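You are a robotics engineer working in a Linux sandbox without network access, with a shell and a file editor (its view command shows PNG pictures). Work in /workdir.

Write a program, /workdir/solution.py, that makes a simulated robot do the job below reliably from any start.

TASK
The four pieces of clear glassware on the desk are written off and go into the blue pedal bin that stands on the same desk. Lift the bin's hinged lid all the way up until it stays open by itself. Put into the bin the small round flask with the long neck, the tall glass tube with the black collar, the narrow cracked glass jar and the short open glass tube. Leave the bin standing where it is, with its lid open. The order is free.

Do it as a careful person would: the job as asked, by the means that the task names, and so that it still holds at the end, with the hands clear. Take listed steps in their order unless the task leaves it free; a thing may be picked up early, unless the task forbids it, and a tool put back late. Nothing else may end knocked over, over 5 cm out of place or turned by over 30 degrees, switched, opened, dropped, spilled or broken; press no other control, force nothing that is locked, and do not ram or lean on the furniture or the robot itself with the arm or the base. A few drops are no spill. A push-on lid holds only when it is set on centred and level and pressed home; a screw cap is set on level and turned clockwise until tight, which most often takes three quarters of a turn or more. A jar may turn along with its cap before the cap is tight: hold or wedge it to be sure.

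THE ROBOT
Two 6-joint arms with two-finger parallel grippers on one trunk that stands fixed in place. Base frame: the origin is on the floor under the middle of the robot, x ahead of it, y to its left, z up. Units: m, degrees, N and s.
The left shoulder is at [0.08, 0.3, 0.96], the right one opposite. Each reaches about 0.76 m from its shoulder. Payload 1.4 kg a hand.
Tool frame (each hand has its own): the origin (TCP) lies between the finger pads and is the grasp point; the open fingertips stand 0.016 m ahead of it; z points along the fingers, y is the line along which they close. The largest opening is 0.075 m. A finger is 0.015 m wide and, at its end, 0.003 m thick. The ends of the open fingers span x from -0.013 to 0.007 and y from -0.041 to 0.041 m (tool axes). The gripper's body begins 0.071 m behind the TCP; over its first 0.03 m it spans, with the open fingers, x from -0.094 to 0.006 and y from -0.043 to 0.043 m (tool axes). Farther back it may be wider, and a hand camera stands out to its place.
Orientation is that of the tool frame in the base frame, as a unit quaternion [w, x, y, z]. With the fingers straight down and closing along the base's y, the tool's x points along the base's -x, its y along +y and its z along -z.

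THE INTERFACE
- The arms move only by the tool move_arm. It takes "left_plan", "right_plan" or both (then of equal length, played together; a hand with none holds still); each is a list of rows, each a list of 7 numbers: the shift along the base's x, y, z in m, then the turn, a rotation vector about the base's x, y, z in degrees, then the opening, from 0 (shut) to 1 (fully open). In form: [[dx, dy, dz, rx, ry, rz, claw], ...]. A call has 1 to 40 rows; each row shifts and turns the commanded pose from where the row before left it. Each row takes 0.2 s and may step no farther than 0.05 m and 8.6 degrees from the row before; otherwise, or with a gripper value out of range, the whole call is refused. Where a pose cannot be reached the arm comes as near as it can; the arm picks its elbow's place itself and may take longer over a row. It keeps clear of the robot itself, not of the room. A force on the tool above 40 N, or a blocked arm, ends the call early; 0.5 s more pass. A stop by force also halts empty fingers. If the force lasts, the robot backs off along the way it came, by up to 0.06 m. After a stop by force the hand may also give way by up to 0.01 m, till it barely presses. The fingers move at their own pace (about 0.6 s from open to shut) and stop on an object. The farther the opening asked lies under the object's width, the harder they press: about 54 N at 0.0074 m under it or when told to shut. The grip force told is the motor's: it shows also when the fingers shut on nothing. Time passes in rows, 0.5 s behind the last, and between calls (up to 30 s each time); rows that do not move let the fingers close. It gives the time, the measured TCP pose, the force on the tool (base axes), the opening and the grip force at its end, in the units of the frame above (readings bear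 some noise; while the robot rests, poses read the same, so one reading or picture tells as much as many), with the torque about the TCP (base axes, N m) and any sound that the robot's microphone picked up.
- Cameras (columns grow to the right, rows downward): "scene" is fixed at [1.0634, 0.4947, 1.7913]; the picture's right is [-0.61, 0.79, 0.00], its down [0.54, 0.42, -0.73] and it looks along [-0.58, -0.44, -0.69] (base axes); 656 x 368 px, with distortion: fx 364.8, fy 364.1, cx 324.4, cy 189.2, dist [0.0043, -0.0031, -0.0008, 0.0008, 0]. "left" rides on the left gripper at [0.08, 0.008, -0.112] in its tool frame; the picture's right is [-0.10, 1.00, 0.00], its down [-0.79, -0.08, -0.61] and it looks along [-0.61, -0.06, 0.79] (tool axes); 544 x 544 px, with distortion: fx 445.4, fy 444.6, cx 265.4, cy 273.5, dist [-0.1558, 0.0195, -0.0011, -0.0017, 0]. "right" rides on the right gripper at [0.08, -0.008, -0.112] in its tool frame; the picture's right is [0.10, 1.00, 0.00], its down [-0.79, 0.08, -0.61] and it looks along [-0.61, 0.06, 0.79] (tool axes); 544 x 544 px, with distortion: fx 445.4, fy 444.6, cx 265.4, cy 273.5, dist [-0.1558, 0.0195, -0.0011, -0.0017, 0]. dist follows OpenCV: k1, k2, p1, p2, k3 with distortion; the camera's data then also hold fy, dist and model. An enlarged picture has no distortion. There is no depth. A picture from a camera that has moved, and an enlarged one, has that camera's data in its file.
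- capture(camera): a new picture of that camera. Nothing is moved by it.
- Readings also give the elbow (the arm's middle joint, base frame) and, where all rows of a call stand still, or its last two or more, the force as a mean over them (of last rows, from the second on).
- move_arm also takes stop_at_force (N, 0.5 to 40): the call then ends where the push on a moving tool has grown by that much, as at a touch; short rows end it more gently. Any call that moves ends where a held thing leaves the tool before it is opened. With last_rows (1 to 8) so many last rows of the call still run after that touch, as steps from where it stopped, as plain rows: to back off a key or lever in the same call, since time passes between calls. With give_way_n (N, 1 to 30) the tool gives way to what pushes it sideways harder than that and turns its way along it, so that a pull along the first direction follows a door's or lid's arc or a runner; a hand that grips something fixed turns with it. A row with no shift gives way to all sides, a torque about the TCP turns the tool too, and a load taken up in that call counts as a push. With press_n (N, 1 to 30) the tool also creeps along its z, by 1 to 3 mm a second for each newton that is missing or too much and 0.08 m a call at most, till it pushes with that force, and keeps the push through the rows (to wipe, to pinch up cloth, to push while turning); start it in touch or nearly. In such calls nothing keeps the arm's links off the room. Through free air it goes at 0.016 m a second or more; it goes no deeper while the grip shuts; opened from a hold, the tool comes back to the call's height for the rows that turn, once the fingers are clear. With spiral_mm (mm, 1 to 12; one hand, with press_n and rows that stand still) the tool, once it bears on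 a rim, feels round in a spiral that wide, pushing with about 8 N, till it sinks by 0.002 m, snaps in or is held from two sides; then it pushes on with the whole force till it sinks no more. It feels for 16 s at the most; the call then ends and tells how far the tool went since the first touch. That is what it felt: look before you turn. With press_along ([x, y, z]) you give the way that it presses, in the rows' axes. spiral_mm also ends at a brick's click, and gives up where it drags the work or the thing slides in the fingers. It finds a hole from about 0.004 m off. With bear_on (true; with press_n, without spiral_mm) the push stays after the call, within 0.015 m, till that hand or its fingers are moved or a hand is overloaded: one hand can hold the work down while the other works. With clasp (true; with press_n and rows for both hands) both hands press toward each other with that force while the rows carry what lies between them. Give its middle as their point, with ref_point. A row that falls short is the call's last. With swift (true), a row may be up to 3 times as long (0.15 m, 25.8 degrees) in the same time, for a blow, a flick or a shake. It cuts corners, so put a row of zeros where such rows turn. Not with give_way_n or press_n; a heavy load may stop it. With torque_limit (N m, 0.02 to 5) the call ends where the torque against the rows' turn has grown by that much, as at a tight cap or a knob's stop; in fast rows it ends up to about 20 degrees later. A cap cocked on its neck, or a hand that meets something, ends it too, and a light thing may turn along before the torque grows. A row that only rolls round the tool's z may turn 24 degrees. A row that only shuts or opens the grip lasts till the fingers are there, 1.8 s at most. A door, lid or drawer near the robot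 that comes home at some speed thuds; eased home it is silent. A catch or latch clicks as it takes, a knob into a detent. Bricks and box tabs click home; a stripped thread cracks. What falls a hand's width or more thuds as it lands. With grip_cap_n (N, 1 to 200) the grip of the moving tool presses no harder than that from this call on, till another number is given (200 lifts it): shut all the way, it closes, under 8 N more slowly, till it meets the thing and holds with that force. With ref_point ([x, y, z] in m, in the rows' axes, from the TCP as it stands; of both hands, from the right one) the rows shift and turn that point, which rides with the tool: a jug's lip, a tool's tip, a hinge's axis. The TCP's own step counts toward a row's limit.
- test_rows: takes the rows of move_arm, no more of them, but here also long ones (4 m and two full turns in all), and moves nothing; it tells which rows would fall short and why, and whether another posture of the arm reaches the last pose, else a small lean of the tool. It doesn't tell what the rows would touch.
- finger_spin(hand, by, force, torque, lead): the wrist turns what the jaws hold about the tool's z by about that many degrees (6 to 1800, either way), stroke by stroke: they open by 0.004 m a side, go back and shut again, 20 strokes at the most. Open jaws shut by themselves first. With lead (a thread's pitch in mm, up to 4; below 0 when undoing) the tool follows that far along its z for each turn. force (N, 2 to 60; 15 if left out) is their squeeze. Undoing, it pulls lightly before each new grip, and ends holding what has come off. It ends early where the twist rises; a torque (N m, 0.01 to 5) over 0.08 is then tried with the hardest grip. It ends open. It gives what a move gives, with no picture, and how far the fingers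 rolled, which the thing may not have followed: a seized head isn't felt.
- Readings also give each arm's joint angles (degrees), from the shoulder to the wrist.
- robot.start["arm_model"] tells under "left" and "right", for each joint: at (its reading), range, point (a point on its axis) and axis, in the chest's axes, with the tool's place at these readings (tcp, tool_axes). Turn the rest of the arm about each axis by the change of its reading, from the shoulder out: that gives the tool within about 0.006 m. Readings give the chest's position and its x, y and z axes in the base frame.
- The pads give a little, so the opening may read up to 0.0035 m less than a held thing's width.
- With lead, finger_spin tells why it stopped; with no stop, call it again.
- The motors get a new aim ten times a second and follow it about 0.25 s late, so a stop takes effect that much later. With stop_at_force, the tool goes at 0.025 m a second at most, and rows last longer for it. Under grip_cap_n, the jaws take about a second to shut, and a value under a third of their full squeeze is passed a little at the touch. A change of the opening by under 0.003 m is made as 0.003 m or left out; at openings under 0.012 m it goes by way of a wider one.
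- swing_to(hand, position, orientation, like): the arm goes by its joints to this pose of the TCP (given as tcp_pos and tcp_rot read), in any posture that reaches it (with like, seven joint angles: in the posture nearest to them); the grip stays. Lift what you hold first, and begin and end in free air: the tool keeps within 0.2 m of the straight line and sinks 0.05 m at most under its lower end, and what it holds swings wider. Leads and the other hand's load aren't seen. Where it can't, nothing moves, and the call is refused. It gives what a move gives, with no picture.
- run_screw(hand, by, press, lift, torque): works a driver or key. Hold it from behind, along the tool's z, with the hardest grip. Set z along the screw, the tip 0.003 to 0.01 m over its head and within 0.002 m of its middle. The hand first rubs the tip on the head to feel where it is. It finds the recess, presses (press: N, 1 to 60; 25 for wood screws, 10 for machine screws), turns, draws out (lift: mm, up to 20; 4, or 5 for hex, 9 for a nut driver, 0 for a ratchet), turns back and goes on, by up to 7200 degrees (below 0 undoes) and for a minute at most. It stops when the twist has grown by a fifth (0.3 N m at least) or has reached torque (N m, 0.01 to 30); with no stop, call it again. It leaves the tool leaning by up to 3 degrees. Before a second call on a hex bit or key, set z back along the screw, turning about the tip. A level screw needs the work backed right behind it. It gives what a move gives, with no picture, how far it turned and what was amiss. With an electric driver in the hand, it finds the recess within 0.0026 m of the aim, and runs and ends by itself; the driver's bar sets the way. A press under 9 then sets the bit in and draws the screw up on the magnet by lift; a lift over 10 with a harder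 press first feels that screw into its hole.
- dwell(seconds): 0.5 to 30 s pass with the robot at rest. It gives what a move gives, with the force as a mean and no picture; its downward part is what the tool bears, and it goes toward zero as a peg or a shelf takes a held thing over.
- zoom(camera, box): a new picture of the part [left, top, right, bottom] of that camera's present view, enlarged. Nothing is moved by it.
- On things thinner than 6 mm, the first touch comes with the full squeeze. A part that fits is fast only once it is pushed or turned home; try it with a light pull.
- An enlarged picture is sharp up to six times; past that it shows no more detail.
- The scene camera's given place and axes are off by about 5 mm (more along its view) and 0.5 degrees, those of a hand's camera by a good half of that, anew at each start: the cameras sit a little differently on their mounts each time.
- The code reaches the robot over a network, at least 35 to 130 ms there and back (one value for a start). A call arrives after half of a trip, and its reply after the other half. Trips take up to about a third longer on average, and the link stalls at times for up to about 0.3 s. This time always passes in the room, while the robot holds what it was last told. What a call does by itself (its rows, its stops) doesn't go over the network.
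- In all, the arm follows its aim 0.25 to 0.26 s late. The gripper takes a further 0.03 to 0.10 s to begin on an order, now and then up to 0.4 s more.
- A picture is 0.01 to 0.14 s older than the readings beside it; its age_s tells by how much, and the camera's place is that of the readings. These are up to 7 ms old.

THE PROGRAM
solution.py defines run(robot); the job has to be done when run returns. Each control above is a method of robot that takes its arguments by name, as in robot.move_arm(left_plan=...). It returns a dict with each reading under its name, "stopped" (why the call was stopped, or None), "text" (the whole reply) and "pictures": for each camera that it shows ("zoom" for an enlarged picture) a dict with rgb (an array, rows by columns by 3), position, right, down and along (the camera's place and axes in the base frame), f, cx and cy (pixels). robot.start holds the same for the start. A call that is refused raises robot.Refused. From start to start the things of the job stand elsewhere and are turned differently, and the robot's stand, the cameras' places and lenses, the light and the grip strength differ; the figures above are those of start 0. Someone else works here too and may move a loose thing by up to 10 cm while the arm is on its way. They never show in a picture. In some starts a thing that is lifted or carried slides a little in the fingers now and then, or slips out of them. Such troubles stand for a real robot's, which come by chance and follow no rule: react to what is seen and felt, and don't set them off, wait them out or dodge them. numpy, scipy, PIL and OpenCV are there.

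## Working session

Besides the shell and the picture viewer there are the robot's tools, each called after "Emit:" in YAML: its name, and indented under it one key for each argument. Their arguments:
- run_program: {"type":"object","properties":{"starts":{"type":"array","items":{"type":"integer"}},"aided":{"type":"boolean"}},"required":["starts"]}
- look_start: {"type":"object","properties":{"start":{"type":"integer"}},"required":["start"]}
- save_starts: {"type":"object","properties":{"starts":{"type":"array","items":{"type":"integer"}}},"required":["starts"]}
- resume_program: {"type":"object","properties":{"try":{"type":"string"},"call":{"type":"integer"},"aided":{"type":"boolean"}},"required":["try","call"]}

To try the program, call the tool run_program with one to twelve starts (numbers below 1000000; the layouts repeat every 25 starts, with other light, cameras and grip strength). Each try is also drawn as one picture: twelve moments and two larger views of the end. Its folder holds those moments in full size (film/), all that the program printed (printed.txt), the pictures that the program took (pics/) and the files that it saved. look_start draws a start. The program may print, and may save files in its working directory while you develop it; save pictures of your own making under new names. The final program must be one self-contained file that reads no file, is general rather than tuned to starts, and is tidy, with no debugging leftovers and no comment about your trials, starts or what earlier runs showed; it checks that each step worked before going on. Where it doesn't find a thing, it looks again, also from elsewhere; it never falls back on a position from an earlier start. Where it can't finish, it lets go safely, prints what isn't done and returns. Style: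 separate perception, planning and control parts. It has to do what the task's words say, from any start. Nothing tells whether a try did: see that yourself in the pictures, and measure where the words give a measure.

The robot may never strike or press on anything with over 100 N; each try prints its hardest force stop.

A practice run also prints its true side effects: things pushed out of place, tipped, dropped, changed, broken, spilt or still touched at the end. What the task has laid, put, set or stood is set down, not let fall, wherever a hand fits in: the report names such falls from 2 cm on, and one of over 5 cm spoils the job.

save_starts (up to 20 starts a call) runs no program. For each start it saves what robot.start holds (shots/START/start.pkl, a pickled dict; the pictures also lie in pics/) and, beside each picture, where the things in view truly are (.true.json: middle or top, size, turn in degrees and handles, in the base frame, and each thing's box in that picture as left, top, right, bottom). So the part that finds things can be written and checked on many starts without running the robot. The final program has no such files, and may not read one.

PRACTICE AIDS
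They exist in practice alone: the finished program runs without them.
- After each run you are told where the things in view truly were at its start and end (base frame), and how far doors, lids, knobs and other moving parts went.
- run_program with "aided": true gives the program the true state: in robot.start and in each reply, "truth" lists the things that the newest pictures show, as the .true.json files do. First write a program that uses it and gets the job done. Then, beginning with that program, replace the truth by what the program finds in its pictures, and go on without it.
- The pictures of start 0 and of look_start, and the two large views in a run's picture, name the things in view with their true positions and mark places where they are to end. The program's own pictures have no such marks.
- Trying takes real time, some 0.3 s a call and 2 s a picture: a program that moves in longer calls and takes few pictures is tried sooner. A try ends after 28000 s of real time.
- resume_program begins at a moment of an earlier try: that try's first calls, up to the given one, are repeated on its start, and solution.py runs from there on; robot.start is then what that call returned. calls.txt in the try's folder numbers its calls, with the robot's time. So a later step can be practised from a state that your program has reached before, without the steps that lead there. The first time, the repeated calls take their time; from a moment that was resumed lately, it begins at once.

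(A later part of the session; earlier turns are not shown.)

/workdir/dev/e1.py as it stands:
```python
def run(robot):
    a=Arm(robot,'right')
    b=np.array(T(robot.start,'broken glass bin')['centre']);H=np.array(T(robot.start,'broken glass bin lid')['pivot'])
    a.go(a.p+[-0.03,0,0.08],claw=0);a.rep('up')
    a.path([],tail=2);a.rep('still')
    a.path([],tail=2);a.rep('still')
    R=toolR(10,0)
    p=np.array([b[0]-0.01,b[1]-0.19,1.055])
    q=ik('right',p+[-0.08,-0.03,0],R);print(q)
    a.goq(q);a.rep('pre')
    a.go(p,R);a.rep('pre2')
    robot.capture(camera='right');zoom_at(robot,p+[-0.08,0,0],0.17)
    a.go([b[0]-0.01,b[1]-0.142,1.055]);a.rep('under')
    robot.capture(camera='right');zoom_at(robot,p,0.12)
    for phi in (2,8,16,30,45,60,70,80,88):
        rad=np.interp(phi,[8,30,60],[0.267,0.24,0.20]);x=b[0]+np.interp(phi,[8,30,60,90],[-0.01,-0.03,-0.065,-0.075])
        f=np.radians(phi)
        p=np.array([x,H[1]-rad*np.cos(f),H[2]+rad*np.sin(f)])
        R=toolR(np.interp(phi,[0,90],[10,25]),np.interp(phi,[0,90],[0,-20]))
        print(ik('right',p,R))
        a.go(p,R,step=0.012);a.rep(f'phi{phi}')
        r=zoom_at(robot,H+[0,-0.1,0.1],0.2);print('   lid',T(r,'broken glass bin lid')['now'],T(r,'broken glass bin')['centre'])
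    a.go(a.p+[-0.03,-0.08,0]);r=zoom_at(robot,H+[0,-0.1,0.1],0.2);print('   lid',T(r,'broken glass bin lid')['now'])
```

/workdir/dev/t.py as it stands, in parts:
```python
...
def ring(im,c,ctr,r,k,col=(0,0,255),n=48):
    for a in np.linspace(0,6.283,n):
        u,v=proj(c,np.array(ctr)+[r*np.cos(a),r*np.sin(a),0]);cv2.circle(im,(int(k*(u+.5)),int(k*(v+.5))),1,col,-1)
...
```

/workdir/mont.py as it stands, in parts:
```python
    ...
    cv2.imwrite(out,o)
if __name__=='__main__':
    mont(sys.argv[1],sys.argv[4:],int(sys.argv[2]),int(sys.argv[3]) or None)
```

View /workdir/tmp/a.png

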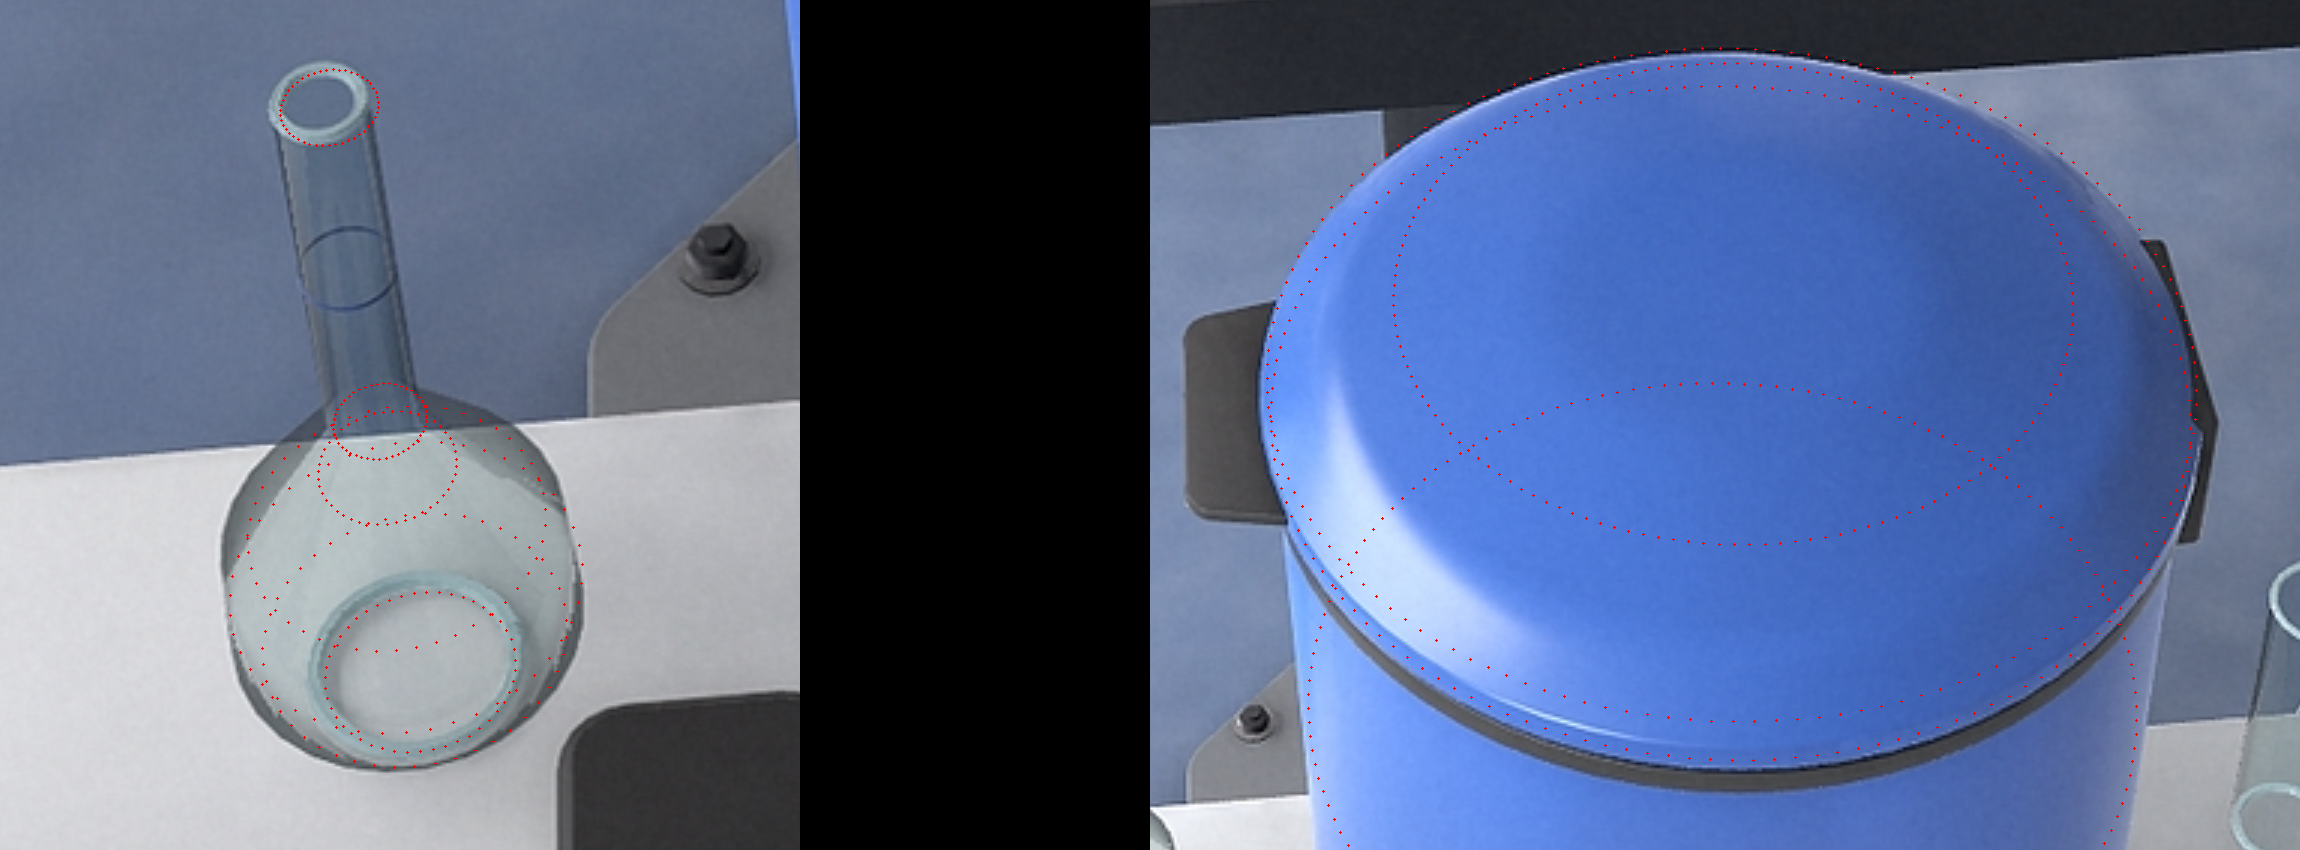

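```bash
cd /workdir; cat > dev/p0.py <<'E'
"""Open the pedal bin's lid and put the four pieces of glassware into the bin.

The file has four parts: shared models, perception, planning and control.
Lengths are in metres and angles in degrees, in the robot's base frame.
"""
from dataclasses import dataclass, field, replace

import cv2
import numpy as np
from scipy.spatial.transform import Rotation

# ----------------------------------------------------------------------------
# Shared models
# ----------------------------------------------------------------------------

HANDS = ("left", "right")
UP = np.array([0.0, 0.0, 1.0])
DESK_Z = 0.73
MAX_OPENING = 0.075

# The bin in its own frame: origin under its middle, hinge towards +y.
BIN_RADIUS = 0.125
MOUTH_RADIUS = 0.114
BIN_HEIGHT = 0.345
HINGE = np.array([0.0, 0.125, 0.349])
LID_RADIUS = 0.126
LID_STOP = 94.0
TAB_END = 0.273             # from the hinge to the free edge of the lid's tab

RNG = np.random.default_rng(0)


class Failed(Exception):
    """A step did not work; the message says which."""


@dataclass(frozen=True)
class Kind:
    """A piece of glassware as a solid of revolution."""
    name: str
    profile: tuple          # (height, radius) from the foot to the mouth
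    collar: tuple = ()      # heights between which it is black

    @property
    def length(self):
        return self.profile[-1][0]

    def radius(self, height):
        return np.interp(height, *zip(*self.profile))


FLASK = Kind("flask", ((0.0, 0.018), (0.008, 0.025), (0.018, 0.0295), (0.03, 0.031),
                       (0.043, 0.029), (0.055, 0.022), (0.064, 0.014), (0.072, 0.0085),
                       (0.16, 0.0085)))
TALL_TUBE = Kind("tall tube with the collar", ((0.0, 0.016), (0.17, 0.016)), (0.14, 0.165))
JAR = Kind("cracked jar", ((0.0, 0.018), (0.125, 0.018)))
SHORT_TUBE = Kind("short tube", ((0.0, 0.018), (0.11, 0.018)))
KINDS = (FLASK, TALL_TUBE, JAR, SHORT_TUBE)


@dataclass(frozen=True, eq=False)
class Piece:
    kind: Kind
    foot: np.ndarray
    axis: np.ndarray = field(default_factory=UP.copy)

    def at(self, height):
        return self.foot + np.multiply.outer(height, self.axis)

    @property
    def middle(self):
        return self.at(self.kind.length / 2)

    @property
    def upright(self):
        return self.axis[2] > 0.7

    def moved(self, shift, turn=np.eye(3)):
        return replace(self, foot=turn @ self.foot + shift, axis=turn @ self.axis)

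    def spheres(self):
        """Centres and radii of balls that fill the piece."""
        ends = self.kind.radius([0.0, self.kind.length]) / 2
        heights = np.linspace(ends[0], self.kind.length - ends[1], 9)
        return self.at(heights), self.kind.radius(heights) + 0.001


@dataclass(frozen=True, eq=False)
class Bin:
    foot: np.ndarray
    heading: float = 0.0
    lid: float = 0.0

    def to_base(self, local):
        return self.foot + apply(turn_about(2, self.heading), local)

    def to_local(self, points):
        return (points - self.foot) @ turn_about(2, self.heading)


def lid_to_bin(points, angle):
    """Lid frame (origin on the hinge, as the bin's when shut) to bin frame."""
    return HINGE + apply(turn_about(0, -np.asarray(angle)), points)


def norm(vectors):
    return np.sqrt(np.einsum("...i,...i", vectors, vectors))


def unit(vectors):
    return vectors / np.maximum(norm(vectors), 1e-9)[..., None]


def apply(turns, vectors):
    return np.einsum("...ij,...j->...i", turns, vectors)


def stack(*parts):
    return np.stack(np.broadcast_arrays(*parts), axis=-1)


def turn_about(axis, angle):
    """Rotation matrices about the coordinate axis 0, 1 or 2."""
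    angle = np.radians(angle)
    i, j = (axis + 1) % 3, (axis + 2) % 3
    turns = np.zeros(np.shape(angle) + (3, 3))
    turns[..., axis, axis] = 1.0
    turns[..., i, i] = turns[..., j, j] = np.cos(angle)
    turns[..., j, i] = np.sin(angle)
    turns[..., i, j] = -np.sin(angle)
    return turns


def minimise(cost, mean, spread, size=160, rounds=14, first=None):
    """Evolution strategy for a cost that takes a batch of parameter rows."""
    mean = np.array(mean, float)
    covariance = np.diag(np.square(spread).astype(float))
    weights = np.log(size // 6 + 0.5) - np.log(np.arange(1, size // 6 + 1))
    weights /= weights.sum()
    best, lowest = mean, np.inf
    for count in [first or size] + [size] * (rounds - 1):
        root = np.linalg.cholesky(covariance + 1e-14 * np.eye(len(mean)))
        trials = mean + RNG.standard_normal((count, len(mean))) @ root.T
        trials[0] = best
        costs = np.concatenate([cost(trials[i:i + 400]) for i in range(0, count, 400)])
        order = np.argsort(costs)[:len(weights)]
        best, lowest = trials[order[0]], costs[order[0]]
        mean = weights @ trials[order]
        offsets = trials[order] - mean
        covariance = 0.35 * covariance + 0.85 * (offsets.T * weights) @ offsets
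    return best, lowest


E
cat > dev/p2.py <<'E'
# ----------------------------------------------------------------------------
# Planning: kinematics and collision model
# ----------------------------------------------------------------------------

UPPER_ARM, FOREARM, WRIST_LINK = 0.264, 0.2523, 0.074
SHOULDER_OFFSET = 0.02
ELBOW_BEND = 13.8
WRIST_TO_TCP = np.array([0.044, 0.0, 0.1663])
FINGERTIP = np.array([-0.002, 0.0, 0.008])
# Working ranges, kept inside the joints' ends and away from singular postures.
JOINT_LOW = np.array([-85.0, -60.0, 38.0, -80.0, -72.0, -110.0])
JOINT_HIGH = np.array([85.0, 100.0, 160.0, 80.0, 72.0, 110.0])
PARKED = np.array([0.0, -28.0, 118.0, 55.0, 0.0, 0.0])

# Balls (x, y, z, radius) in the tool frame; a finger's y counts from its pad.
FINGER_BALLS = np.array(
    [(-0.002, 0.001, 0.008, 0.008), (-0.006, 0.002, -0.005, 0.010),
     (-0.003, 0.004, -0.022, 0.009), (-0.022, 0.004, -0.022, 0.009)]
    + [(x, 0.008, -0.04, 0.012) for x in (-0.005, -0.026, -0.046)]
    + [(x, 0.012, -0.06, 0.015) for x in (-0.008, -0.032, -0.056, -0.08)])
TIP_BALLS = 8               # the first balls of a hand: the ends of both fingers
PALM_BALLS = np.array(
    [(x, y, -0.086, 0.019) for x in (-0.01, -0.044, -0.078) for y in (-0.027, 0.0, 0.027)]
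    + [(-0.044, 0.0, z, 0.033) for z in (-0.115, -0.145, -0.175)]
    + [(-0.08, 0.0, -0.11, 0.02), (0.085, 0.0, -0.118, 0.021)]
    + [(x, 0.0, -0.12, 0.012) for x in (0.005, 0.03, 0.055)])


def arm_base(hand):
    return np.array([0.06, 0.3 if hand == "left" else -0.3, 0.96])


def attitude(yaw, pitch, roll=0.0):
    """Tool axes: fingers towards `yaw`, `pitch` below level, rolled about themselves."""
    return turn_about(2, yaw) @ turn_about(1, 90.0 + np.asarray(pitch)) @ turn_about(2, roll)


def bearing(hand, point):
    offset = point - arm_base(hand)
    return np.degrees(np.arctan2(offset[..., 1], offset[..., 0]))


def link_frames(hand, q):
    """Origins and axes of the upper arm, forearm, wrist link and tool."""
    swing = turn_about(2, q[..., 0])
    upper = swing @ turn_about(1, q[..., 1])
    fore = swing @ turn_about(1, q[..., 1] + q[..., 2] - ELBOW_BEND)
    link = swing @ turn_about(1, q[..., 1] + q[..., 2] + q[..., 3])
    tool = link @ turn_about(0, q[..., 4]) @ turn_about(2, q[..., 5])
    shoulder = arm_base(hand) + SHOULDER_OFFSET * swing[..., 0]
    elbow = shoulder + UPPER_ARM * upper[..., 2]
    wrist = elbow + FOREARM * fore[..., 2]
    tcp = wrist + WRIST_LINK * link[..., 2] + tool @ WRIST_TO_TCP
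    return (shoulder, upper), (elbow, fore), (wrist, link), (tcp, tool)


def tool_pose(hand, q):
    return link_frames(hand, q)[-1]


def joints_for(hand, tcp, axes):
    """Joint angles for tool poses; a pose too far away gives an elbow beyond its range."""
    centre = tcp - axes @ WRIST_TO_TCP - arm_base(hand)
    swing = np.degrees(np.arctan2(centre[..., 1], centre[..., 0]))
    rest = turn_about(2, -swing) @ axes
    lean = np.arctan2(rest[..., 0, 2], rest[..., 2, 2]) % (2 * np.pi)
    side = np.arcsin(np.clip(-rest[..., 1, 2], -1, 1))
    roll = np.arctan2(rest[..., 1, 0], rest[..., 1, 1])
    out = np.hypot(centre[..., 0], centre[..., 1]) - SHOULDER_OFFSET - WRIST_LINK * np.sin(lean)
    up = centre[..., 2] - WRIST_LINK * np.cos(lean)
    cosine = (out ** 2 + up ** 2 - UPPER_ARM ** 2 - FOREARM ** 2) / (2 * UPPER_ARM * FOREARM)
    bend = np.arccos(np.clip(cosine, -1, 1)) - np.maximum(cosine - 1, 0)
    shoulder = np.arctan2(out, up) - np.arctan2(FOREARM * np.sin(bend),
                                                UPPER_ARM + FOREARM * np.cos(bend))
    elbow = bend + np.radians(ELBOW_BEND)
    return stack(swing, *np.degrees(np.broadcast_arrays(
        shoulder, elbow, lean - shoulder - elbow, side, roll)))


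def overreach(q, spare=0.0):
    """Degrees by which postures lie outside the working ranges less `spare`."""
    return np.maximum(np.maximum(JOINT_LOW + spare - q, q - JOINT_HIGH + spare), 0).sum(-1)


@dataclass(frozen=True, eq=False)
class Body:
    """An arm with its finger opening and the piece that it holds (in the tool frame)."""
    hand: str
    opening: float = MAX_OPENING
    load: Piece = None

    def tool_balls(self):
        fingers = np.repeat(FINGER_BALLS, 2, axis=0)
        fingers[:, 1] = (fingers[:, 1] + self.opening / 2) * np.resize([1, -1], len(fingers))
        parts = [fingers, PALM_BALLS]
        if self.load is not None:
            parts.append(np.column_stack(self.load.spheres()))
        return np.vstack(parts)

    def balls(self, q):
        """Centres (..., n, 3) and radii (n) of the balls that cover it; the tool's come first."""
        _, elbow, wrist, tool = link_frames(self.hand, q)
        groups = ((tool, self.tool_balls()),
                  (wrist, np.array([(0, 0, 0, 0.045), (0, 0, 0.04, 0.038),
                                    (-0.066, 0, 0.074, 0.04)])),
                  (elbow, np.array([(-0.06 * (1 - z / FOREARM), 0, z, 0.04)
                                    for z in (0.02, 0.08, 0.14, 0.2)] + [(0, 0, 0, 0.045)])))
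        centres = [origin[..., None, :] + balls[:, :3] @ np.swapaxes(axes, -1, -2)
                   for (origin, axes), balls in groups]
        return np.concatenate(centres, -2), np.concatenate([b[:, 3] for _, b in groups])


def corner_gap(*excesses):
    """Signed distance to a convex solid, from the distances beyond each of its faces."""
    outside = np.sqrt(sum(np.maximum(e, 0) ** 2 for e in excesses))
    return outside + np.minimum(np.maximum.reduce(np.broadcast_arrays(*excesses)), 0)


def box_gap(points, low, high):
    return corner_gap(*(np.maximum(low[i] - points[..., i], points[..., i] - high[i])
                        for i in range(3)))


def rod_gap(points, start, end, radius):
    line = end - start
    offset = points - start
    share = np.clip(np.einsum("...i,...i", offset, line) / norm(line) ** 2, 0, 1)
    return norm(offset - share[..., None] * line) - radius


def piece_gap(points, piece):
    offset = points - piece.foot
    height = offset @ piece.axis
    out = np.sqrt(np.maximum(norm(offset) ** 2 - height ** 2, 0))
    length = piece.kind.length
    gap = corner_gap(out - piece.kind.radius(length), np.abs(height - length / 2) - length / 2)
    belly, radius = max(piece.kind.profile, key=lambda ring: ring[1])
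    return np.minimum(gap, np.hypot(out, height - belly) - radius - 0.002) if belly else gap


def bin_gap(points, bin_):
    """Distance to the bin's wall, hinge and pedal."""
    local = bin_.to_local(points)
    out = np.hypot(local[..., 0], local[..., 1])
    wall = corner_gap(np.maximum(out - BIN_RADIUS, MOUTH_RADIUS - out), local[..., 2] - BIN_HEIGHT)
    hinge = box_gap(local, (-0.045, 0.112, 0.31), (0.045, 0.135, 0.365))
    pedal = box_gap(local, (-0.043, -0.178, 0.0), (0.043, -0.12, 0.048))
    return np.minimum(wall, np.minimum(hinge, pedal))


def lid_gap(points, bin_, angle):
    """Distance to the lid with its tab; `angle` broadcasts against the points."""
    x, y, z = np.moveaxis(bin_.to_local(points) - HINGE, -1, 0)
    sine, cosine = np.sin(np.radians(angle)), np.cos(np.radians(angle))
    along, above = z * sine - y * cosine, z * cosine + y * sine
    out = np.hypot(x, along - LID_RADIUS)
    disc = corner_gap(out - LID_RADIUS, np.abs(above - 0.006) - 0.009)
    dome = corner_gap(out - 0.1, np.abs(above - 0.018) - 0.018)
    tab = corner_gap(np.abs(x) - 0.04, np.abs(along - TAB_END + 0.02) - 0.02,
                     np.abs(above - 0.003) - 0.005)
    return np.minimum(disc, np.minimum(dome, tab))


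@dataclass(frozen=True, eq=False)
class World:
    """What an arm has to keep clear of, placed as that arm's readings would meet it."""
    bin: Bin
    pieces: tuple
    idle_arm: tuple         # (start, end, radius) rods

    @property
    def desk(self):
        return self.bin.foot[2]

    def shifted(self, shift):
        return replace(self, bin=replace(self.bin, foot=self.bin.foot + shift),
                       pieces=tuple(piece.moved(shift) for piece in self.pieces))

    def without(self, kind):
        return replace(self, pieces=tuple(p for p in self.pieces if p.kind is not kind))

    def desk_gap(self, points):
        return corner_gap(0.42 - points[..., 0], points[..., 2] - self.desk)

    def fixed_gap(self, points):
        """Distance to the robot's trunk, its idle arm and the bounds of the workplace."""
        x, y, z = np.moveaxis(points, -1, 0)
        sides = [0.0] + [piece.middle[1] for piece in self.pieces]
        gaps = [corner_gap(x - 0.14, z - 0.895), np.hypot(x, y) - 0.035, 0.89 - x,
                max(0.5, max(sides) + 0.25) - y, y - min(-0.7, min(sides) - 0.25)]
        return np.minimum.reduce(gaps + [rod_gap(points, *rod) for rod in self.idle_arm])

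    def things_gap(self, points):
        return np.minimum.reduce([bin_gap(points, self.bin), self.fixed_gap(points)]
                                 + [piece_gap(points, piece) for piece in self.pieces])

    def gap(self, points):
        return np.minimum.reduce([self.things_gap(points), self.desk_gap(points),
                                  lid_gap(points, self.bin, self.bin.lid)])


def arm_rods(hand, q):
    """Coarse rods round an arm that stands still."""
    (shoulder, _), (elbow, _), (wrist, _), (tcp, axes) = link_frames(hand, q)
    palm = tcp + axes @ [-0.03, 0.0, -0.07]
    return (shoulder, elbow, 0.055), (elbow, wrist, 0.08), (wrist, palm, 0.095)


def self_gap(body, q, centres, radii):
    """Distance from the tool and its load to the arm's own foot and upper arm."""
    (shoulder, _), (elbow, _), _, _ = link_frames(body.hand, q)
    count = len(body.tool_balls())
    gaps = rod_gap(centres[..., :count, :], shoulder[..., None, :], elbow[..., None, :], 0.045)
    return (gaps - radii[:count]).min(-1)


def clearance(world, body, q):
    centres, radii = body.balls(q)
    return np.minimum((world.gap(centres) - radii).min(-1), self_gap(body, q, centres, radii))


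def lack(value, wanted):
    """Squared shortfall, in centimetres."""
    return (100 * np.maximum(wanted - value, 0)) ** 2


# ----------------------------------------------------------------------------
# Planning: paths, grasps, the lid's arc and the way into the bin
# ----------------------------------------------------------------------------

ROOMY, TIGHT = 0.05, 0.02   # wanted and least clearance of a free move
STAND_OFF = 0.065
LIFT = 0.04
CAMERA_PLACE = np.array([0.08, 0.0, -0.112])
CAMERA_DIP = 48.0           # from the fingers to the clear part of the picture


def plan_path(world, body, start, goal):
    """A smooth joint path that keeps clear, and keeps a load over the desk where it can."""
    ends = clearance(world, body, np.array([start, goal]))
    least = min(TIGHT, ends.min() - 0.004)
    allowed = overreach(np.array([start, goal])).max() + 2.0

    def paths(bends, count):
        t = np.linspace(0, 1, count)[:, None]
        waves = np.sin(np.pi * t * [1, 2, 3])
        return start + t * (goal - start) + waves @ bends.reshape(-1, 3, 6)

    def cost(bends):
        q = paths(bends, 22)
        tcp, axes = tool_pose(body.hand, q)
        steps = norm(np.diff(tcp, axis=1)) + 0.002 * norm(np.diff(q, axis=1))
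        from_start = np.pad(np.cumsum(steps, axis=1), ((0, 0), (1, 0)))
        wanted = np.minimum(ROOMY, np.minimum(ends[0] + 0.3 * from_start,
                                              ends[1] + 0.3 * (from_start[:, -1:] - from_start)))
        trouble = lack(clearance(world, body, q), wanted) + 0.3 * overreach(q) ** 2
        if body.load is not None:
            load_x = (tcp + axes @ body.load.middle)[..., 0]
            trouble += 0.03 * lack(load_x, min(load_x[0, 0], load_x[0, -1]))
        return 60 * (steps ** 2).sum(1) + 2 * trouble.mean(1) + trouble.max(1)

    found = []
    for scale in (0.5, 1.0, 1.5):
        spread = scale * np.outer([1.0, 0.4, 0.2], [15, 20, 25, 25, 15, 10]).ravel()
        bends, value = minimise(cost, np.zeros(18), spread, size=72, rounds=16, first=200)
        path = paths(bends, 120)[0]
        gap = clearance(world, body, path).min()
        if gap >= least and overreach(path).max() <= allowed:
            found.append((value, path))
            if gap >= min(0.8 * ROOMY, ends.min() - 0.004):
                break
    if not found:
        raise Failed(f"no clear path for the {body.hand} arm")
    return min(found, key=lambda pair: pair[0])[1]


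def plan_view(world, body, target, distance, yaw, dip):
    """A posture whose hand camera has `target` in clear view, from about this direction."""
    def postures(p):
        sight = attitude(p[:, 0], p[:, 1])[..., 2]
        axes = attitude(p[:, 0], p[:, 1] + CAMERA_DIP + p[:, 3])
        return joints_for(body.hand, target - p[:, 2:3] * sight - axes @ CAMERA_PLACE, axes), sight

    def cost(p):
        q, sight = postures(p)
        line = target - (np.linspace(0.2, 1, 6)[:, None] * p[:, None, 2:3]) * sight[:, None]
        hidden = np.minimum(bin_gap(line, world.bin), lid_gap(line, world.bin, world.bin.lid))
        return (lack(clearance(world, body, q), ROOMY + 0.015) + overreach(q, 4) ** 2
                + lack(hidden.min(1), 0.03) + (np.square((p - wish) / tolerance)).sum(1))

    wish, tolerance = np.array([yaw, dip, distance, 0.0]), np.array([20, 12, 0.04, 4])
    best, _ = minimise(cost, wish, tolerance, first=400)
    q = postures(best[None])[0][0]
    if overreach(q) > 0 or clearance(world, body, q) < 0.035:
        raise Failed(f"no place from which the {body.hand} hand can look")
    return q


@dataclass(frozen=True, eq=False)
class Grasp:
    hand: str
    height: float           # of the grasp point along the piece
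    axes: np.ndarray
    depth: float            # of the piece's axis behind the TCP
    cost: float

    def tcp(self, piece):
        return piece.at(self.height) + self.depth * self.axes[:, 2]


def retreat_direction(axes):
    """From a grasp to its stand-off: backwards, and less steeply than the fingers."""
    return -unit(axes[..., 2] * [1.0, 1.0, 0.5])


def plan_grasp(world, hand, piece):
    """The best grasp across the piece, with a clear way in and up; None if there is none."""
    others, body, length = world.without(piece.kind), Body(hand), piece.kind.length
    if piece.upright:
        depth, wish = 0.008, np.array([bearing(hand, piece.foot), 42.0, 0.0, length - 0.035])
        tolerance, starts = np.array([35, 12, 1, 0.006]), [wish]
    else:
        heading = np.degrees(np.arctan2(piece.axis[1], piece.axis[0]))
        height = 0.03 if piece.kind is FLASK else length / 2
        depth, wish = 0.0, np.array([heading, 75.0, 0.0, height])
        tolerance = np.array([6, 25, 10, 0.004 if piece.kind is FLASK else 0.02])
        starts = [wish, wish + [180, 0, 0, 0]]

    def poses(p):
        axes = turn_about(2, p[:, 0]) @ turn_about(0, p[:, 2]) @ attitude(0.0, p[:, 1])
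        tcp = piece.at(p[:, 3]) + depth * axes[..., 2]
        back = retreat_direction(axes) if piece.upright else -axes[..., 2]
        way = [tcp + share * STAND_OFF * back for share in (0.0, 0.5, 1.0)] + [tcp + LIFT * UP]
        return joints_for(hand, np.stack(way, 1), axes[:, None]), axes

    def gaps(q):
        centres, radii = body.balls(q)
        desk = others.desk_gap(centres) - radii
        desk[..., :2 * len(FINGER_BALLS)] += 0.03
        rest = np.minimum(others.things_gap(centres), lid_gap(centres, world.bin, world.bin.lid))
        own = piece_gap(centres[:, :3], piece) - radii
        return (np.minimum(desk + 0.01, rest - radii).min((1, 2)),
                own[..., 2 * len(FINGER_BALLS):].min((1, 2)))

    found = []
    for start in starts:
        def cost(p):
            q, _ = poses(p)
            around, own = gaps(q)
            return (2 * lack(around, 0.04) + 2 * lack(own, 0.02) + overreach(q, 8).max(1) ** 2 / 8
                    + np.square((p - start) / tolerance).sum(1))

        best, value = minimise(cost, start, 1.2 * tolerance, first=800)
        q, axes = poses(best[None])
        around, own = gaps(q)
        if overreach(q).max() == 0 and around[0] > 0.008 and own[0] > 0.008:
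            found.append(Grasp(hand, best[3], axes[0], depth, value))
    return min(found, key=lambda grasp: grasp.cost, default=None)


def held(piece, tcp, axes):
    """The piece in the frame of a tool at this pose."""
    return piece.moved(-axes.T @ tcp, axes.T)


@dataclass(frozen=True, eq=False)
class Delivery:
    way_in: np.ndarray      # joint path from over the mouth to the place of release
    clearance: float
    cost: float


def plan_delivery(world, body):
    """Lower the load into the bin as far as the arm reaches; None if it cannot."""
    hand, load, bin_ = body.hand, body.load, world.bin
    centres, radii = load.spheres()
    mouth = bin_.foot + BIN_HEIGHT * UP
    opened = Body(hand, min(body.opening + 0.025, MAX_OPENING))

    def postures(p):
        axes = attitude(p[..., 3], p[..., 4], p[..., 5])
        return joints_for(hand, mouth + p[..., :3] - axes @ load.middle, axes)

    def ways(p, count):
        entry, release = np.moveaxis(postures(p.reshape(-1, 2, 6)), 1, 0)
        return entry[:, None] + np.linspace(0, 1, count)[:, None] * (release - entry)[:, None]

    def measures(q):
        tcp, axes = tool_pose(hand, q[:, [0, -1]])
        glass = tcp[..., None, :] + centres @ np.swapaxes(axes, -1, -2) - mouth
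        over_rim = (glass[:, 0, :, 2] - radii).min(1)
        middle = glass[:, 1, len(centres) // 2]
        gap = np.minimum(clearance(world, body, q).min(1), clearance(world, opened, q[:, -1]))
        return gap, over_rim, MOUTH_RADIUS - np.hypot(middle[:, 0], middle[:, 1]), middle[:, 2]

    def cost(p):
        q = ways(p, 4)
        gap, over_rim, inside, level = measures(q)
        return (3 * lack(gap, 0.04) + 2 * lack(over_rim, 0.04) + 2 * lack(inside, 0.065)
                + overreach(q, 4).max(1) ** 2 / 4 + 40 * level
                + np.square(p[:, [5, 11]] / 40).sum(1) + np.square((q[:, 0] - q[:, -1]) / 40).sum(1))

    yaw = bearing(hand, mouth)
    near = -0.03 * attitude(yaw, 0.0)[:, 2]
    best, value = minimise(cost, [*near[:2], 0.1, yaw, 5, 0, *near[:2], 0.0, yaw, 25, 0],
                           [0.025, 0.025, 0.025, 15, 15, 20] * 2, size=120, rounds=30, first=800)
    q = ways(best[None], 24)
    gap, _, inside, _ = measures(q)
    if overreach(q).max() > 0 or gap[0] < TIGHT or inside[0] < 0.045:
        return None
    return Delivery(q[0], gap[0], value)


@dataclass(frozen=True, eq=False)
class LidStroke:
    """Shut fingertips go under the lid's tab and push the lid round its hinge."""
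    hand: str
    shape: np.ndarray       # yaw, pitch and roll at the start, halfway and the end; last contact
    cost: float = 0.0

    def pose(self, bin_, angle):
        tcp, axes = stroke_poses(self.shape[None], bin_, np.atleast_1d(angle).astype(float))
        return (tcp[0], axes[0]) if np.ndim(angle) else (tcp[0, 0], axes[0, 0])

    def ready_pose(self, bin_, away):
        tcp, axes = ready_poses(self.shape[None], bin_, away)
        return tcp[0], axes[0]


def stroke_poses(shapes, bin_, angles):
    t = np.clip(angles / LID_STOP, 0, 1)[:, None]
    blend = np.hstack([(1 - t) * (1 - 2 * t), 4 * t * (1 - t), t * (2 * t - 1)])
    yaw, pitch, roll = np.moveaxis(blend @ shapes[:, :9].reshape(-1, 3, 3), -1, 0)
    axes = attitude(yaw + bin_.heading, pitch, roll)
    along = np.interp(angles, [5, 20], [2 * BIN_RADIUS + 0.004, 2 * BIN_RADIUS - 0.012])
    slide = np.interp(angles, [25, 85], [0.0, 1.0])
    contact = stack(slide * shapes[:, 9:10], -(along + slide * (shapes[:, 10:11] - along)), -0.008)
    return bin_.to_base(lid_to_bin(contact, angles)) - axes @ FINGERTIP, axes


def ready_poses(shapes, bin_, away):
    """Below the tab and `away` from the bin's wall."""
    tcp, axes = stroke_poses(shapes, bin_, np.zeros(1))
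    return tcp[:, 0] + bin_.to_base(np.array([0.0, -away, -0.025])) - bin_.foot, axes[:, 0]


def plan_lid_stroke(world, hand):
    bin_, body = world.bin, Body(hand, 0.0)
    angles = np.array([0, 0, 0, 12, 25, 40, 55, 70, 82, LID_STOP + 2.0])
    wish = np.array([45, -5, -90, 40, -15, -45, 45, -20, 0, -0.01, 0.235])
    tolerance = np.array([20, 12, 15, 25, 20, 30, 25, 20, 30, 0.04, 0.04])

    def measures(shapes):
        tcp, axes = stroke_poses(shapes, bin_, angles)
        tcp[:, 0], tcp[:, 1] = (ready_poses(shapes, bin_, away)[0] for away in (0.06, 0.0))
        q = joints_for(hand, tcp, axes)
        centres, radii = body.balls(q)
        lid = lid_gap(centres, bin_, angles[:, None]) - radii
        rest = np.minimum(world.things_gap(centres), world.desk_gap(centres)) - radii
        gaps = np.minimum(lid, rest)
        fingers = gaps[..., TIP_BALLS:2 * len(FINGER_BALLS)].min((1, 2))
        palm = np.minimum(gaps[..., 2 * len(FINGER_BALLS):].min(2),
                          self_gap(body, q, centres, radii)).min(1)
        return q, fingers, palm

    def cost(shapes):
        q, fingers, palm = measures(shapes)
        on_lid = LID_RADIUS - np.hypot(shapes[:, 9], shapes[:, 10] - LID_RADIUS)
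        return (2 * lack(fingers, 0.012) + lack(palm, 0.04) + 4 * lack(on_lid, 0.018)
                + overreach(q, 10).max(1) ** 2 / 10 + np.square((shapes - wish) / tolerance).sum(1))

    best, value = minimise(cost, wish, tolerance, size=120, rounds=25, first=600)
    q, fingers, palm = measures(best[None])
    if overreach(q).max() > 0 or fingers[0] < 0 or palm[0] < 0.015:
        return None
    return LidStroke(hand, best, value)


E
cat > dev/tp.py <<'E'
import sys,json,time
exec(open('/workdir/dev/p0.py').read()+open('/workdir/dev/p2.py').read())
np.set_printoptions(precision=3,suppress=True,linewidth=170)
NAMES={'volumetric flask':FLASK,'viscometer tube':TALL_TUBE,'cracked jar':JAR,'corrosion tube':SHORT_TUBE}
def layout(s):
    t=json.load(open(f'/workdir/shots/{s}/pics/000_scene.true.json'))['things']
    b=[x for x in t if x['name']=='broken glass bin'][0]
    return Bin(np.array([*b['centre'][:2],DESK_Z])),tuple(Piece(NAMES[x['name']],np.array([*x['centre'][:2],DESK_Z])) for x in t if x['name'] in NAMES)
def other(h): return 'left' if h=='right' else 'right'
def ypr(R):
    z=R[:,2];return np.round([np.degrees(np.arctan2(z[1],z[0])),np.degrees(-np.arcsin(z[2]))])
if __name__=='__main__':
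  print(tool_pose('left',PARKED))
  for s in map(int,sys.argv[1:]):
    b,ps=layout(s);print('==',s,b.foot[:2])
    for h in HANDS:
        w=World(b,ps,arm_rods(other(h),PARKED));t=time.time();l=plan_lid_stroke(w,h)
        print('  lid',h,l and (round(l.cost,1),l.shape.round(2).tolist()))
    for p in ps:
        for h in HANDS:
            w=World(replace(b,lid=94),ps,arm_rods(other(h),PARKED));t=time.time();g=plan_grasp(w,h,p)
            if g is None: continue
            t1=time.time();body=Body(h,0.035,held(p,g.tcp(p),g.axes));d=plan_delivery(w.without(p.kind),body)
            print('  ',p.kind.name[:9],p.foot[:2],h,'g%.1f'%g.cost,ypr(g.axes),d and ('d%.1f'%d.cost,'%.3f'%d.clearance,tool_pose(h,d.way_in[-1])[0],ypr(tool_pose(h,d.way_in[-1])[1])),'%.1f %.1f'%(t1-t,time.time()-t1))
E
python3 dev/tp.py 0 2 3 8 13 14
```

```text
(array([0.303, 0.3  , 1.031]), array([[-0.819,  0.   ,  0.574],
       [ 0.   ,  1.   ,  0.   ],
       [-0.574,  0.   , -0.819]]))
== 0 [0.59 0.15]
  lid left None
  lid right (np.float64(18.2), [49.85, -10.75, -99.75, 48.29, -11.78, -46.38, 47.38, -26.43, 14.05, -0.11, 0.15])
   cracked j [0.486 0.339] left g0.6 [-16.  37.] ('d-0.8', '0.039', array([0.553, 0.155, 1.072]), array([-13.,  46.])) 0.3 0.8
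   flask [ 0.656 -0.065] left g9.2 [ 2. 14.] ('d1.0', '0.039', array([0.592, 0.159, 1.132]), array([-11.,  35.])) 0.3 0.7
   flask [ 0.656 -0.065] right g0.4 [19. 42.] ('d-0.3', '0.039', array([0.552, 0.125, 1.101]), array([38., 21.])) 0.3 0.8
   short tub [0.539 0.448] left g1.0 [-15.  42.] ('d-0.6', '0.040', array([0.554, 0.161, 1.07 ]), array([-21.,  50.])) 0.3 0.8
   tall tube [ 0.724 -0.162] right g0.7 [16. 32.] ('d-0.7', '0.040', array([0.552, 0.123, 1.102]), array([46., 21.])) 0.3 0.8
== 2 [ 0.59 -0.25]
  lid left None
  lid right None
   cracked j [0.55  0.089] left g0.0 [-23.  42.] ('d5.4', '0.033', array([ 0.519, -0.238,  1.126]), array([-30.,  -4.])) 0.3 0.8
   cracked j [0.55  0.089] right g0.0 [38. 42.] ('d-1.0', '0.039', array([ 0.554, -0.258,  1.066]), array([16., 52.])) 0.3 0.8
   flask [ 0.614 -0.531] right g23.2 [18. 44.] ('d-1.7', '0.039', array([ 0.553, -0.252,  1.077]), array([ 4., 43.])) 0.3 0.8
   short tub [ 0.677 -0.059] left g7.5 [-31.  22.] ('d7.6', '0.029', array([ 0.531, -0.236,  1.113]), array([-31.,  -1.])) 0.3 0.8
   short tub [ 0.677 -0.059] right g11.2 [-20.  25.] ('d-0.1', '0.038', array([ 0.552, -0.255,  1.082]), array([ 9., 35.])) 0.3 0.8
   tall tube [ 0.539 -0.567] right g0.3 [-10.  43.] ('d-1.8', '0.039', array([ 0.554, -0.257,  1.069]), array([10., 50.])) 0.3 0.8
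== 3 [0.59 0.  ]
  lid left None
  lid right (np.float64(3.7), [45.61, -6.56, -95.86, 51.61, -18.23, -47.3, 52.37, -22.18, -3.03, -0.03, 0.22])
   cracked j [0.5   0.214] left g0.0 [-11.  42.] ('d-0.4', '0.039', array([0.551, 0.005, 1.084]), array([-17.,  37.])) 0.3 0.8
   cracked j [0.5   0.214] right g0.8 [34. 33.] ('d-0.5', '0.039', array([ 0.558, -0.02 ,  1.08 ]), array([29., 39.])) 0.3 0.8
   flask [ 0.503 -0.203] left g2.7 [-25.  31.] ('d-0.7', '0.037', array([0.552, 0.011, 1.089]), array([-16.,  30.])) 0.3 0.8
   flask [ 0.503 -0.203] right g0.1 [21. 40.] ('d-1.0', '0.039', array([ 0.554, -0.014,  1.082]), array([21., 39.])) 0.3 0.8
   short tub [0.74  0.316] left g0.4 [ 1. 34.] ('d-0.2', '0.039', array([0.555, 0.017, 1.082]), array([-18.,  38.])) 0.3 0.8
   tall tube [ 0.571 -0.352] right g0.0 [-6. 42.] ('d-1.4', '0.040', array([ 0.557, -0.02 ,  1.081]), array([27., 40.])) 0.3 0.8
== 8 [ 0.59 -0.15]
  lid left None
  lid right (np.float64(3.4), [43.7, -5.26, -92.68, 51.07, -18.3, -46.3, 47.89, -17.86, 1.23, -0.01, 0.23])
   cracked j [0.571 0.08 ] left g0.0 [-23.  42.] ('d0.4', '0.039', array([ 0.543, -0.141,  1.104]), array([-26.,  18.])) 0.3 0.8
   cracked j [0.571 0.08 ] right g0.5 [14. 42.] ('d-1.0', '0.039', array([ 0.554, -0.158,  1.066]), array([13., 51.])) 0.3 0.8
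   flask [ 0.503 -0.403] right g0.0 [-13.  42.] ('d-1.2', '0.039', array([ 0.553, -0.158,  1.077]), array([10., 42.])) 0.3 0.8
   short tub [0.721 0.113] left g1.9 [-39.  28.] ('d0.8', '0.038', array([ 0.545, -0.14 ,  1.103]), array([-24.,  18.])) 0.3 0.8
   tall tube [ 0.556 -0.531] right g0.0 [-25.  42.] ('d-1.3', '0.040', array([ 0.556, -0.168,  1.081]), array([23., 40.])) 0.3 0.8
== 13 [0.64 0.05]
  lid left None
  lid right (np.float64(7.6), [47.95, -10.32, -97.24, 52.83, -18.71, -49.9, 46.29, -26.72, -8.34, -0.08, 0.18])
   cracked j [0.638 0.375] left g1.0 [-16.  44.] ('d-0.3', '0.039', array([0.603, 0.063, 1.085]), array([-19.,  34.])) 0.3 0.8
   flask [ 0.53  -0.237] left g3.0 [-49.  21.] ('d-0.1', '0.037', array([0.595, 0.053, 1.102]), array([-7., 17.])) 0.3 0.8
   flask [ 0.53  -0.237] right g0.0 [ 8. 42.] ('d-0.5', '0.039', array([0.603, 0.03 , 1.096]), array([33., 25.])) 0.3 0.8
   short tub [0.696 0.358] left g27.5 [-14.  44.] ('d-0.8', '0.039', array([0.603, 0.063, 1.085]), array([-21.,  35.])) 0.3 0.8
   tall tube [ 0.713 -0.336] right g0.1 [-3. 39.] ('d-0.8', '0.039', array([0.603, 0.028, 1.097]), array([31., 24.])) 0.4 0.8
== 14 [0.59 0.05]
  lid left None
  lid right (np.float64(5.2), [63.21, -6.42, -96.0, 50.46, -24.14, -56.19, 53.46, -24.13, -4.0, -0.05, 0.2])
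   cracked j [0.496 0.303] left g0.0 [ 0. 42.] ('d-0.7', '0.039', array([0.554, 0.061, 1.077]), array([-19.,  43.])) 0.3 0.8
   cracked j [0.496 0.303] right g22.5 [54.  9.] ('d1.6', '0.038', array([0.569, 0.032, 1.148]), array([35., 23.])) 0.3 0.8
   flask [ 0.503 -0.253] left g8.2 [-32.  19.] ('d1.0', '0.039', array([0.574, 0.053, 1.133]), array([-23.,  31.])) 0.3 0.8
   flask [ 0.503 -0.253] right g0.0 [ 6. 42.] ('d-0.8', '0.039', array([0.56 , 0.023, 1.089]), array([33., 32.])) 0.3 0.8
   short tub [0.654 0.284] left g1.5 [-36.  50.] ('d-0.3', '0.040', array([0.552, 0.056, 1.078]), array([-17.,  42.])) 0.3 0.8
   tall tube [ 0.515 -0.136] left g8.5 [-0. 21.] ('d-0.6', '0.036', array([0.548, 0.059, 1.097]), array([-12.,  22.])) 0.3 0.8
   tall tube [ 0.515 -0.136] right g1.9 [26. 33.] ('d-1.1', '0.040', array([0.56 , 0.02 , 1.091]), array([31., 31.])) 0.3 0.8
```

```bash
cd /workdir; cat > dev/t.py <<'E'
exec(open('/workdir/dev/tp.py').read().split("if __name__")[0].replace("exec(open('/workdir/dev/p0.py').read()+open('/workdir/dev/p2.py').read())",
"exec(open('/workdir/dev/p0.py').read()+open('/workdir/dev/p2.py').read().replace('    if overreach(q).max() > 0 or fingers','    print(value,best.round(2),fingers,palm,overreach(q),q[0,[0,5,-1]].round())\\n    if overreach(q).max() > 0 or fingers'))"))
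for s,h in((0,'left'),(2,'right'),(13,'left')):
    b,ps=layout(s);w=World(b,ps,arm_rods(other(h),PARKED));l=plan_lid_stroke(w,h)
E
python3 dev/t.py
```

```text
29.41595785283997 [ 26.01  -9.   -67.46  36.81 -17.81 -27.63  40.2  -27.01  -1.62  -0.02   0.23] [-0.009] [0.01] [[0. 0. 0. 0. 0. 0. 0. 0. 0. 0.]] [[-47.  54.  78. -70. -71. -40.]
 [-39.  35.  74. -67. -67.  13.]
 [-18.  16.  88. -58. -49.  34.]]
8.295262197392198 [ 36.43  -6.07 -78.86  45.95 -14.03 -39.53  45.22 -19.85  -1.18  -0.01   0.23] [-0.003] [0.027] [[0. 0. 0. 0. 0. 0. 0. 0. 0. 0.]] [[-30.  32. 113. -70. -66. -65.]
 [-17.  14.  98. -48. -59. -22.]
 [  9.  14.  79. -27. -33.  13.]]
56.05116523228168 [ 10.82  -4.18 -95.37  26.9  -20.82 -45.73  35.83 -21.63  -3.72  -0.02   0.22] [-0.018] [-0.017] [[0. 0. 0. 0. 0. 0. 0. 0. 0. 0.]] [[-47.  69.  44. -30. -58. -89.]
 [-41.  52.  47. -50. -60. -16.]
 [-27.  32.  61. -44. -56.  32.]]
```

```bash
cd /workdir; sed -i 's/wish = np.array(\[45, -5, -90, 40, -15, -45, 45, -20, 0, -0.01, 0.235\])/wish = np.array([35, -5, 90, 35, -15, 45, 45, -20, 0, -0.01, 0.235])/' dev/p2.py; cat > dev/t.py <<'E'
exec(open('/workdir/dev/tp.py').read().split("if __name__")[0].replace("exec(open('/workdir/dev/p0.py').read()+open('/workdir/dev/p2.py').read())",
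"exec(open('/workdir/dev/p0.py').read()+open('/workdir/dev/p2.py').read().replace('    if overreach(q).max() > 0 or fingers','    print(hand,bin_.foot[:2],round(value,1),best[:9].round(),best[9:],fingers,palm,overreach(q).max().round(1))\\n    if overreach(q).max() > 0 or fingers'))"))
for s in (0,1,14,13,3,16,8,2):
  for h in HANDS:
    b,ps=layout(s);w=World(b,ps,arm_rods(other(h),PARKED));l=plan_lid_stroke(w,h)
E
python3 dev/t.py
```

```text
left [0.59 0.15] 12.0 [ 16.  -7.  86.  29. -14.  49.  41. -18.  -5.] [-0.015  0.229] [-0.005] [0.019] 0.0
right [0.59 0.15] 13.2 [ 46. -12.  92.  45. -24.  53.  50. -28.   7.] [-0.107  0.143] [0.008] [0.036] 0.0
left [0.59 0.1 ] 19.7 [  9.  -5.  91.  25. -17.  46.  37. -19.  -5.] [-0.007  0.218] [-0.004] [0.006] 0.0
right [0.59 0.1 ] 6.8 [ 48.  -7.  93.  45. -25.  54.  49. -25.  -2.] [-0.082  0.181] [0.007] [0.036] 0.0
left [0.59 0.05] 40.8 [ -8. -18.  82.  14. -26.  35.  42. -21.  -1.] [-0.007  0.229] [-0.004] [-0.013] 0.0
right [0.59 0.05] 3.6 [ 46.  -8.  88.  47. -23.  52.  53. -25.  -5.] [-0.052  0.203] [0.006] [0.036] 0.0
left [0.64 0.05] 52.3 [-22. -18.  86.   7. -19.  47.  40. -18. -10.] [-0.019  0.213] [-0.015] [-0.011] 0.0
right [0.64 0.05] 6.3 [ 46. -11.  89.  46. -23.  48.  46. -26.  -7.] [-0.078  0.183] [0.007] [0.036] 0.0
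left [0.59 0.  ] 52.7 [-23. -14.  89.   9. -24.  39.  34. -23.  -3.] [-0.011  0.217] [-0.015] [-0.012] 0.0
right [0.59 0.  ] 2.1 [ 46.  -8.  90.  48. -24.  49.  51. -21.   1.] [-0.025  0.212] [0.007] [0.036] 0.0
left [ 0.59 -0.05] 68.2 [-42. -14.  92.  -7. -30.  52.  27. -18.   4.] [0.005 0.218] [-0.012] [-0.017] 0.0
right [ 0.59 -0.05] 1.7 [ 47.  -7.  89.  46. -25.  55.  51. -19.  -2.] [-0.016  0.229] [0.007] [0.036] 0.0
left [ 0.59 -0.15] 441.8 [-62.  -3.  86.  -1. -24.   9.  20. -25.  -1.] [-0.02   0.204] [-0.02] [-0.033] 45.7
right [ 0.59 -0.15] 2.5 [ 40.  -6.  88.  41. -20.  48.  48. -18.   0.] [-0.01   0.231] [0.003] [0.033] 0.0
left [ 0.59 -0.25] 1516.8 [-68.  -2.  89.  -5. -12.  48.  27. -15.  -7.] [-0.005  0.213] [-0.019] [-0.023] 99.5
right [ 0.59 -0.25] 5.5 [ 31.  -9.  82.  36. -15.  47.  48. -19.   1.] [-0.011  0.229] [-0.003] [0.032] 0.0
```

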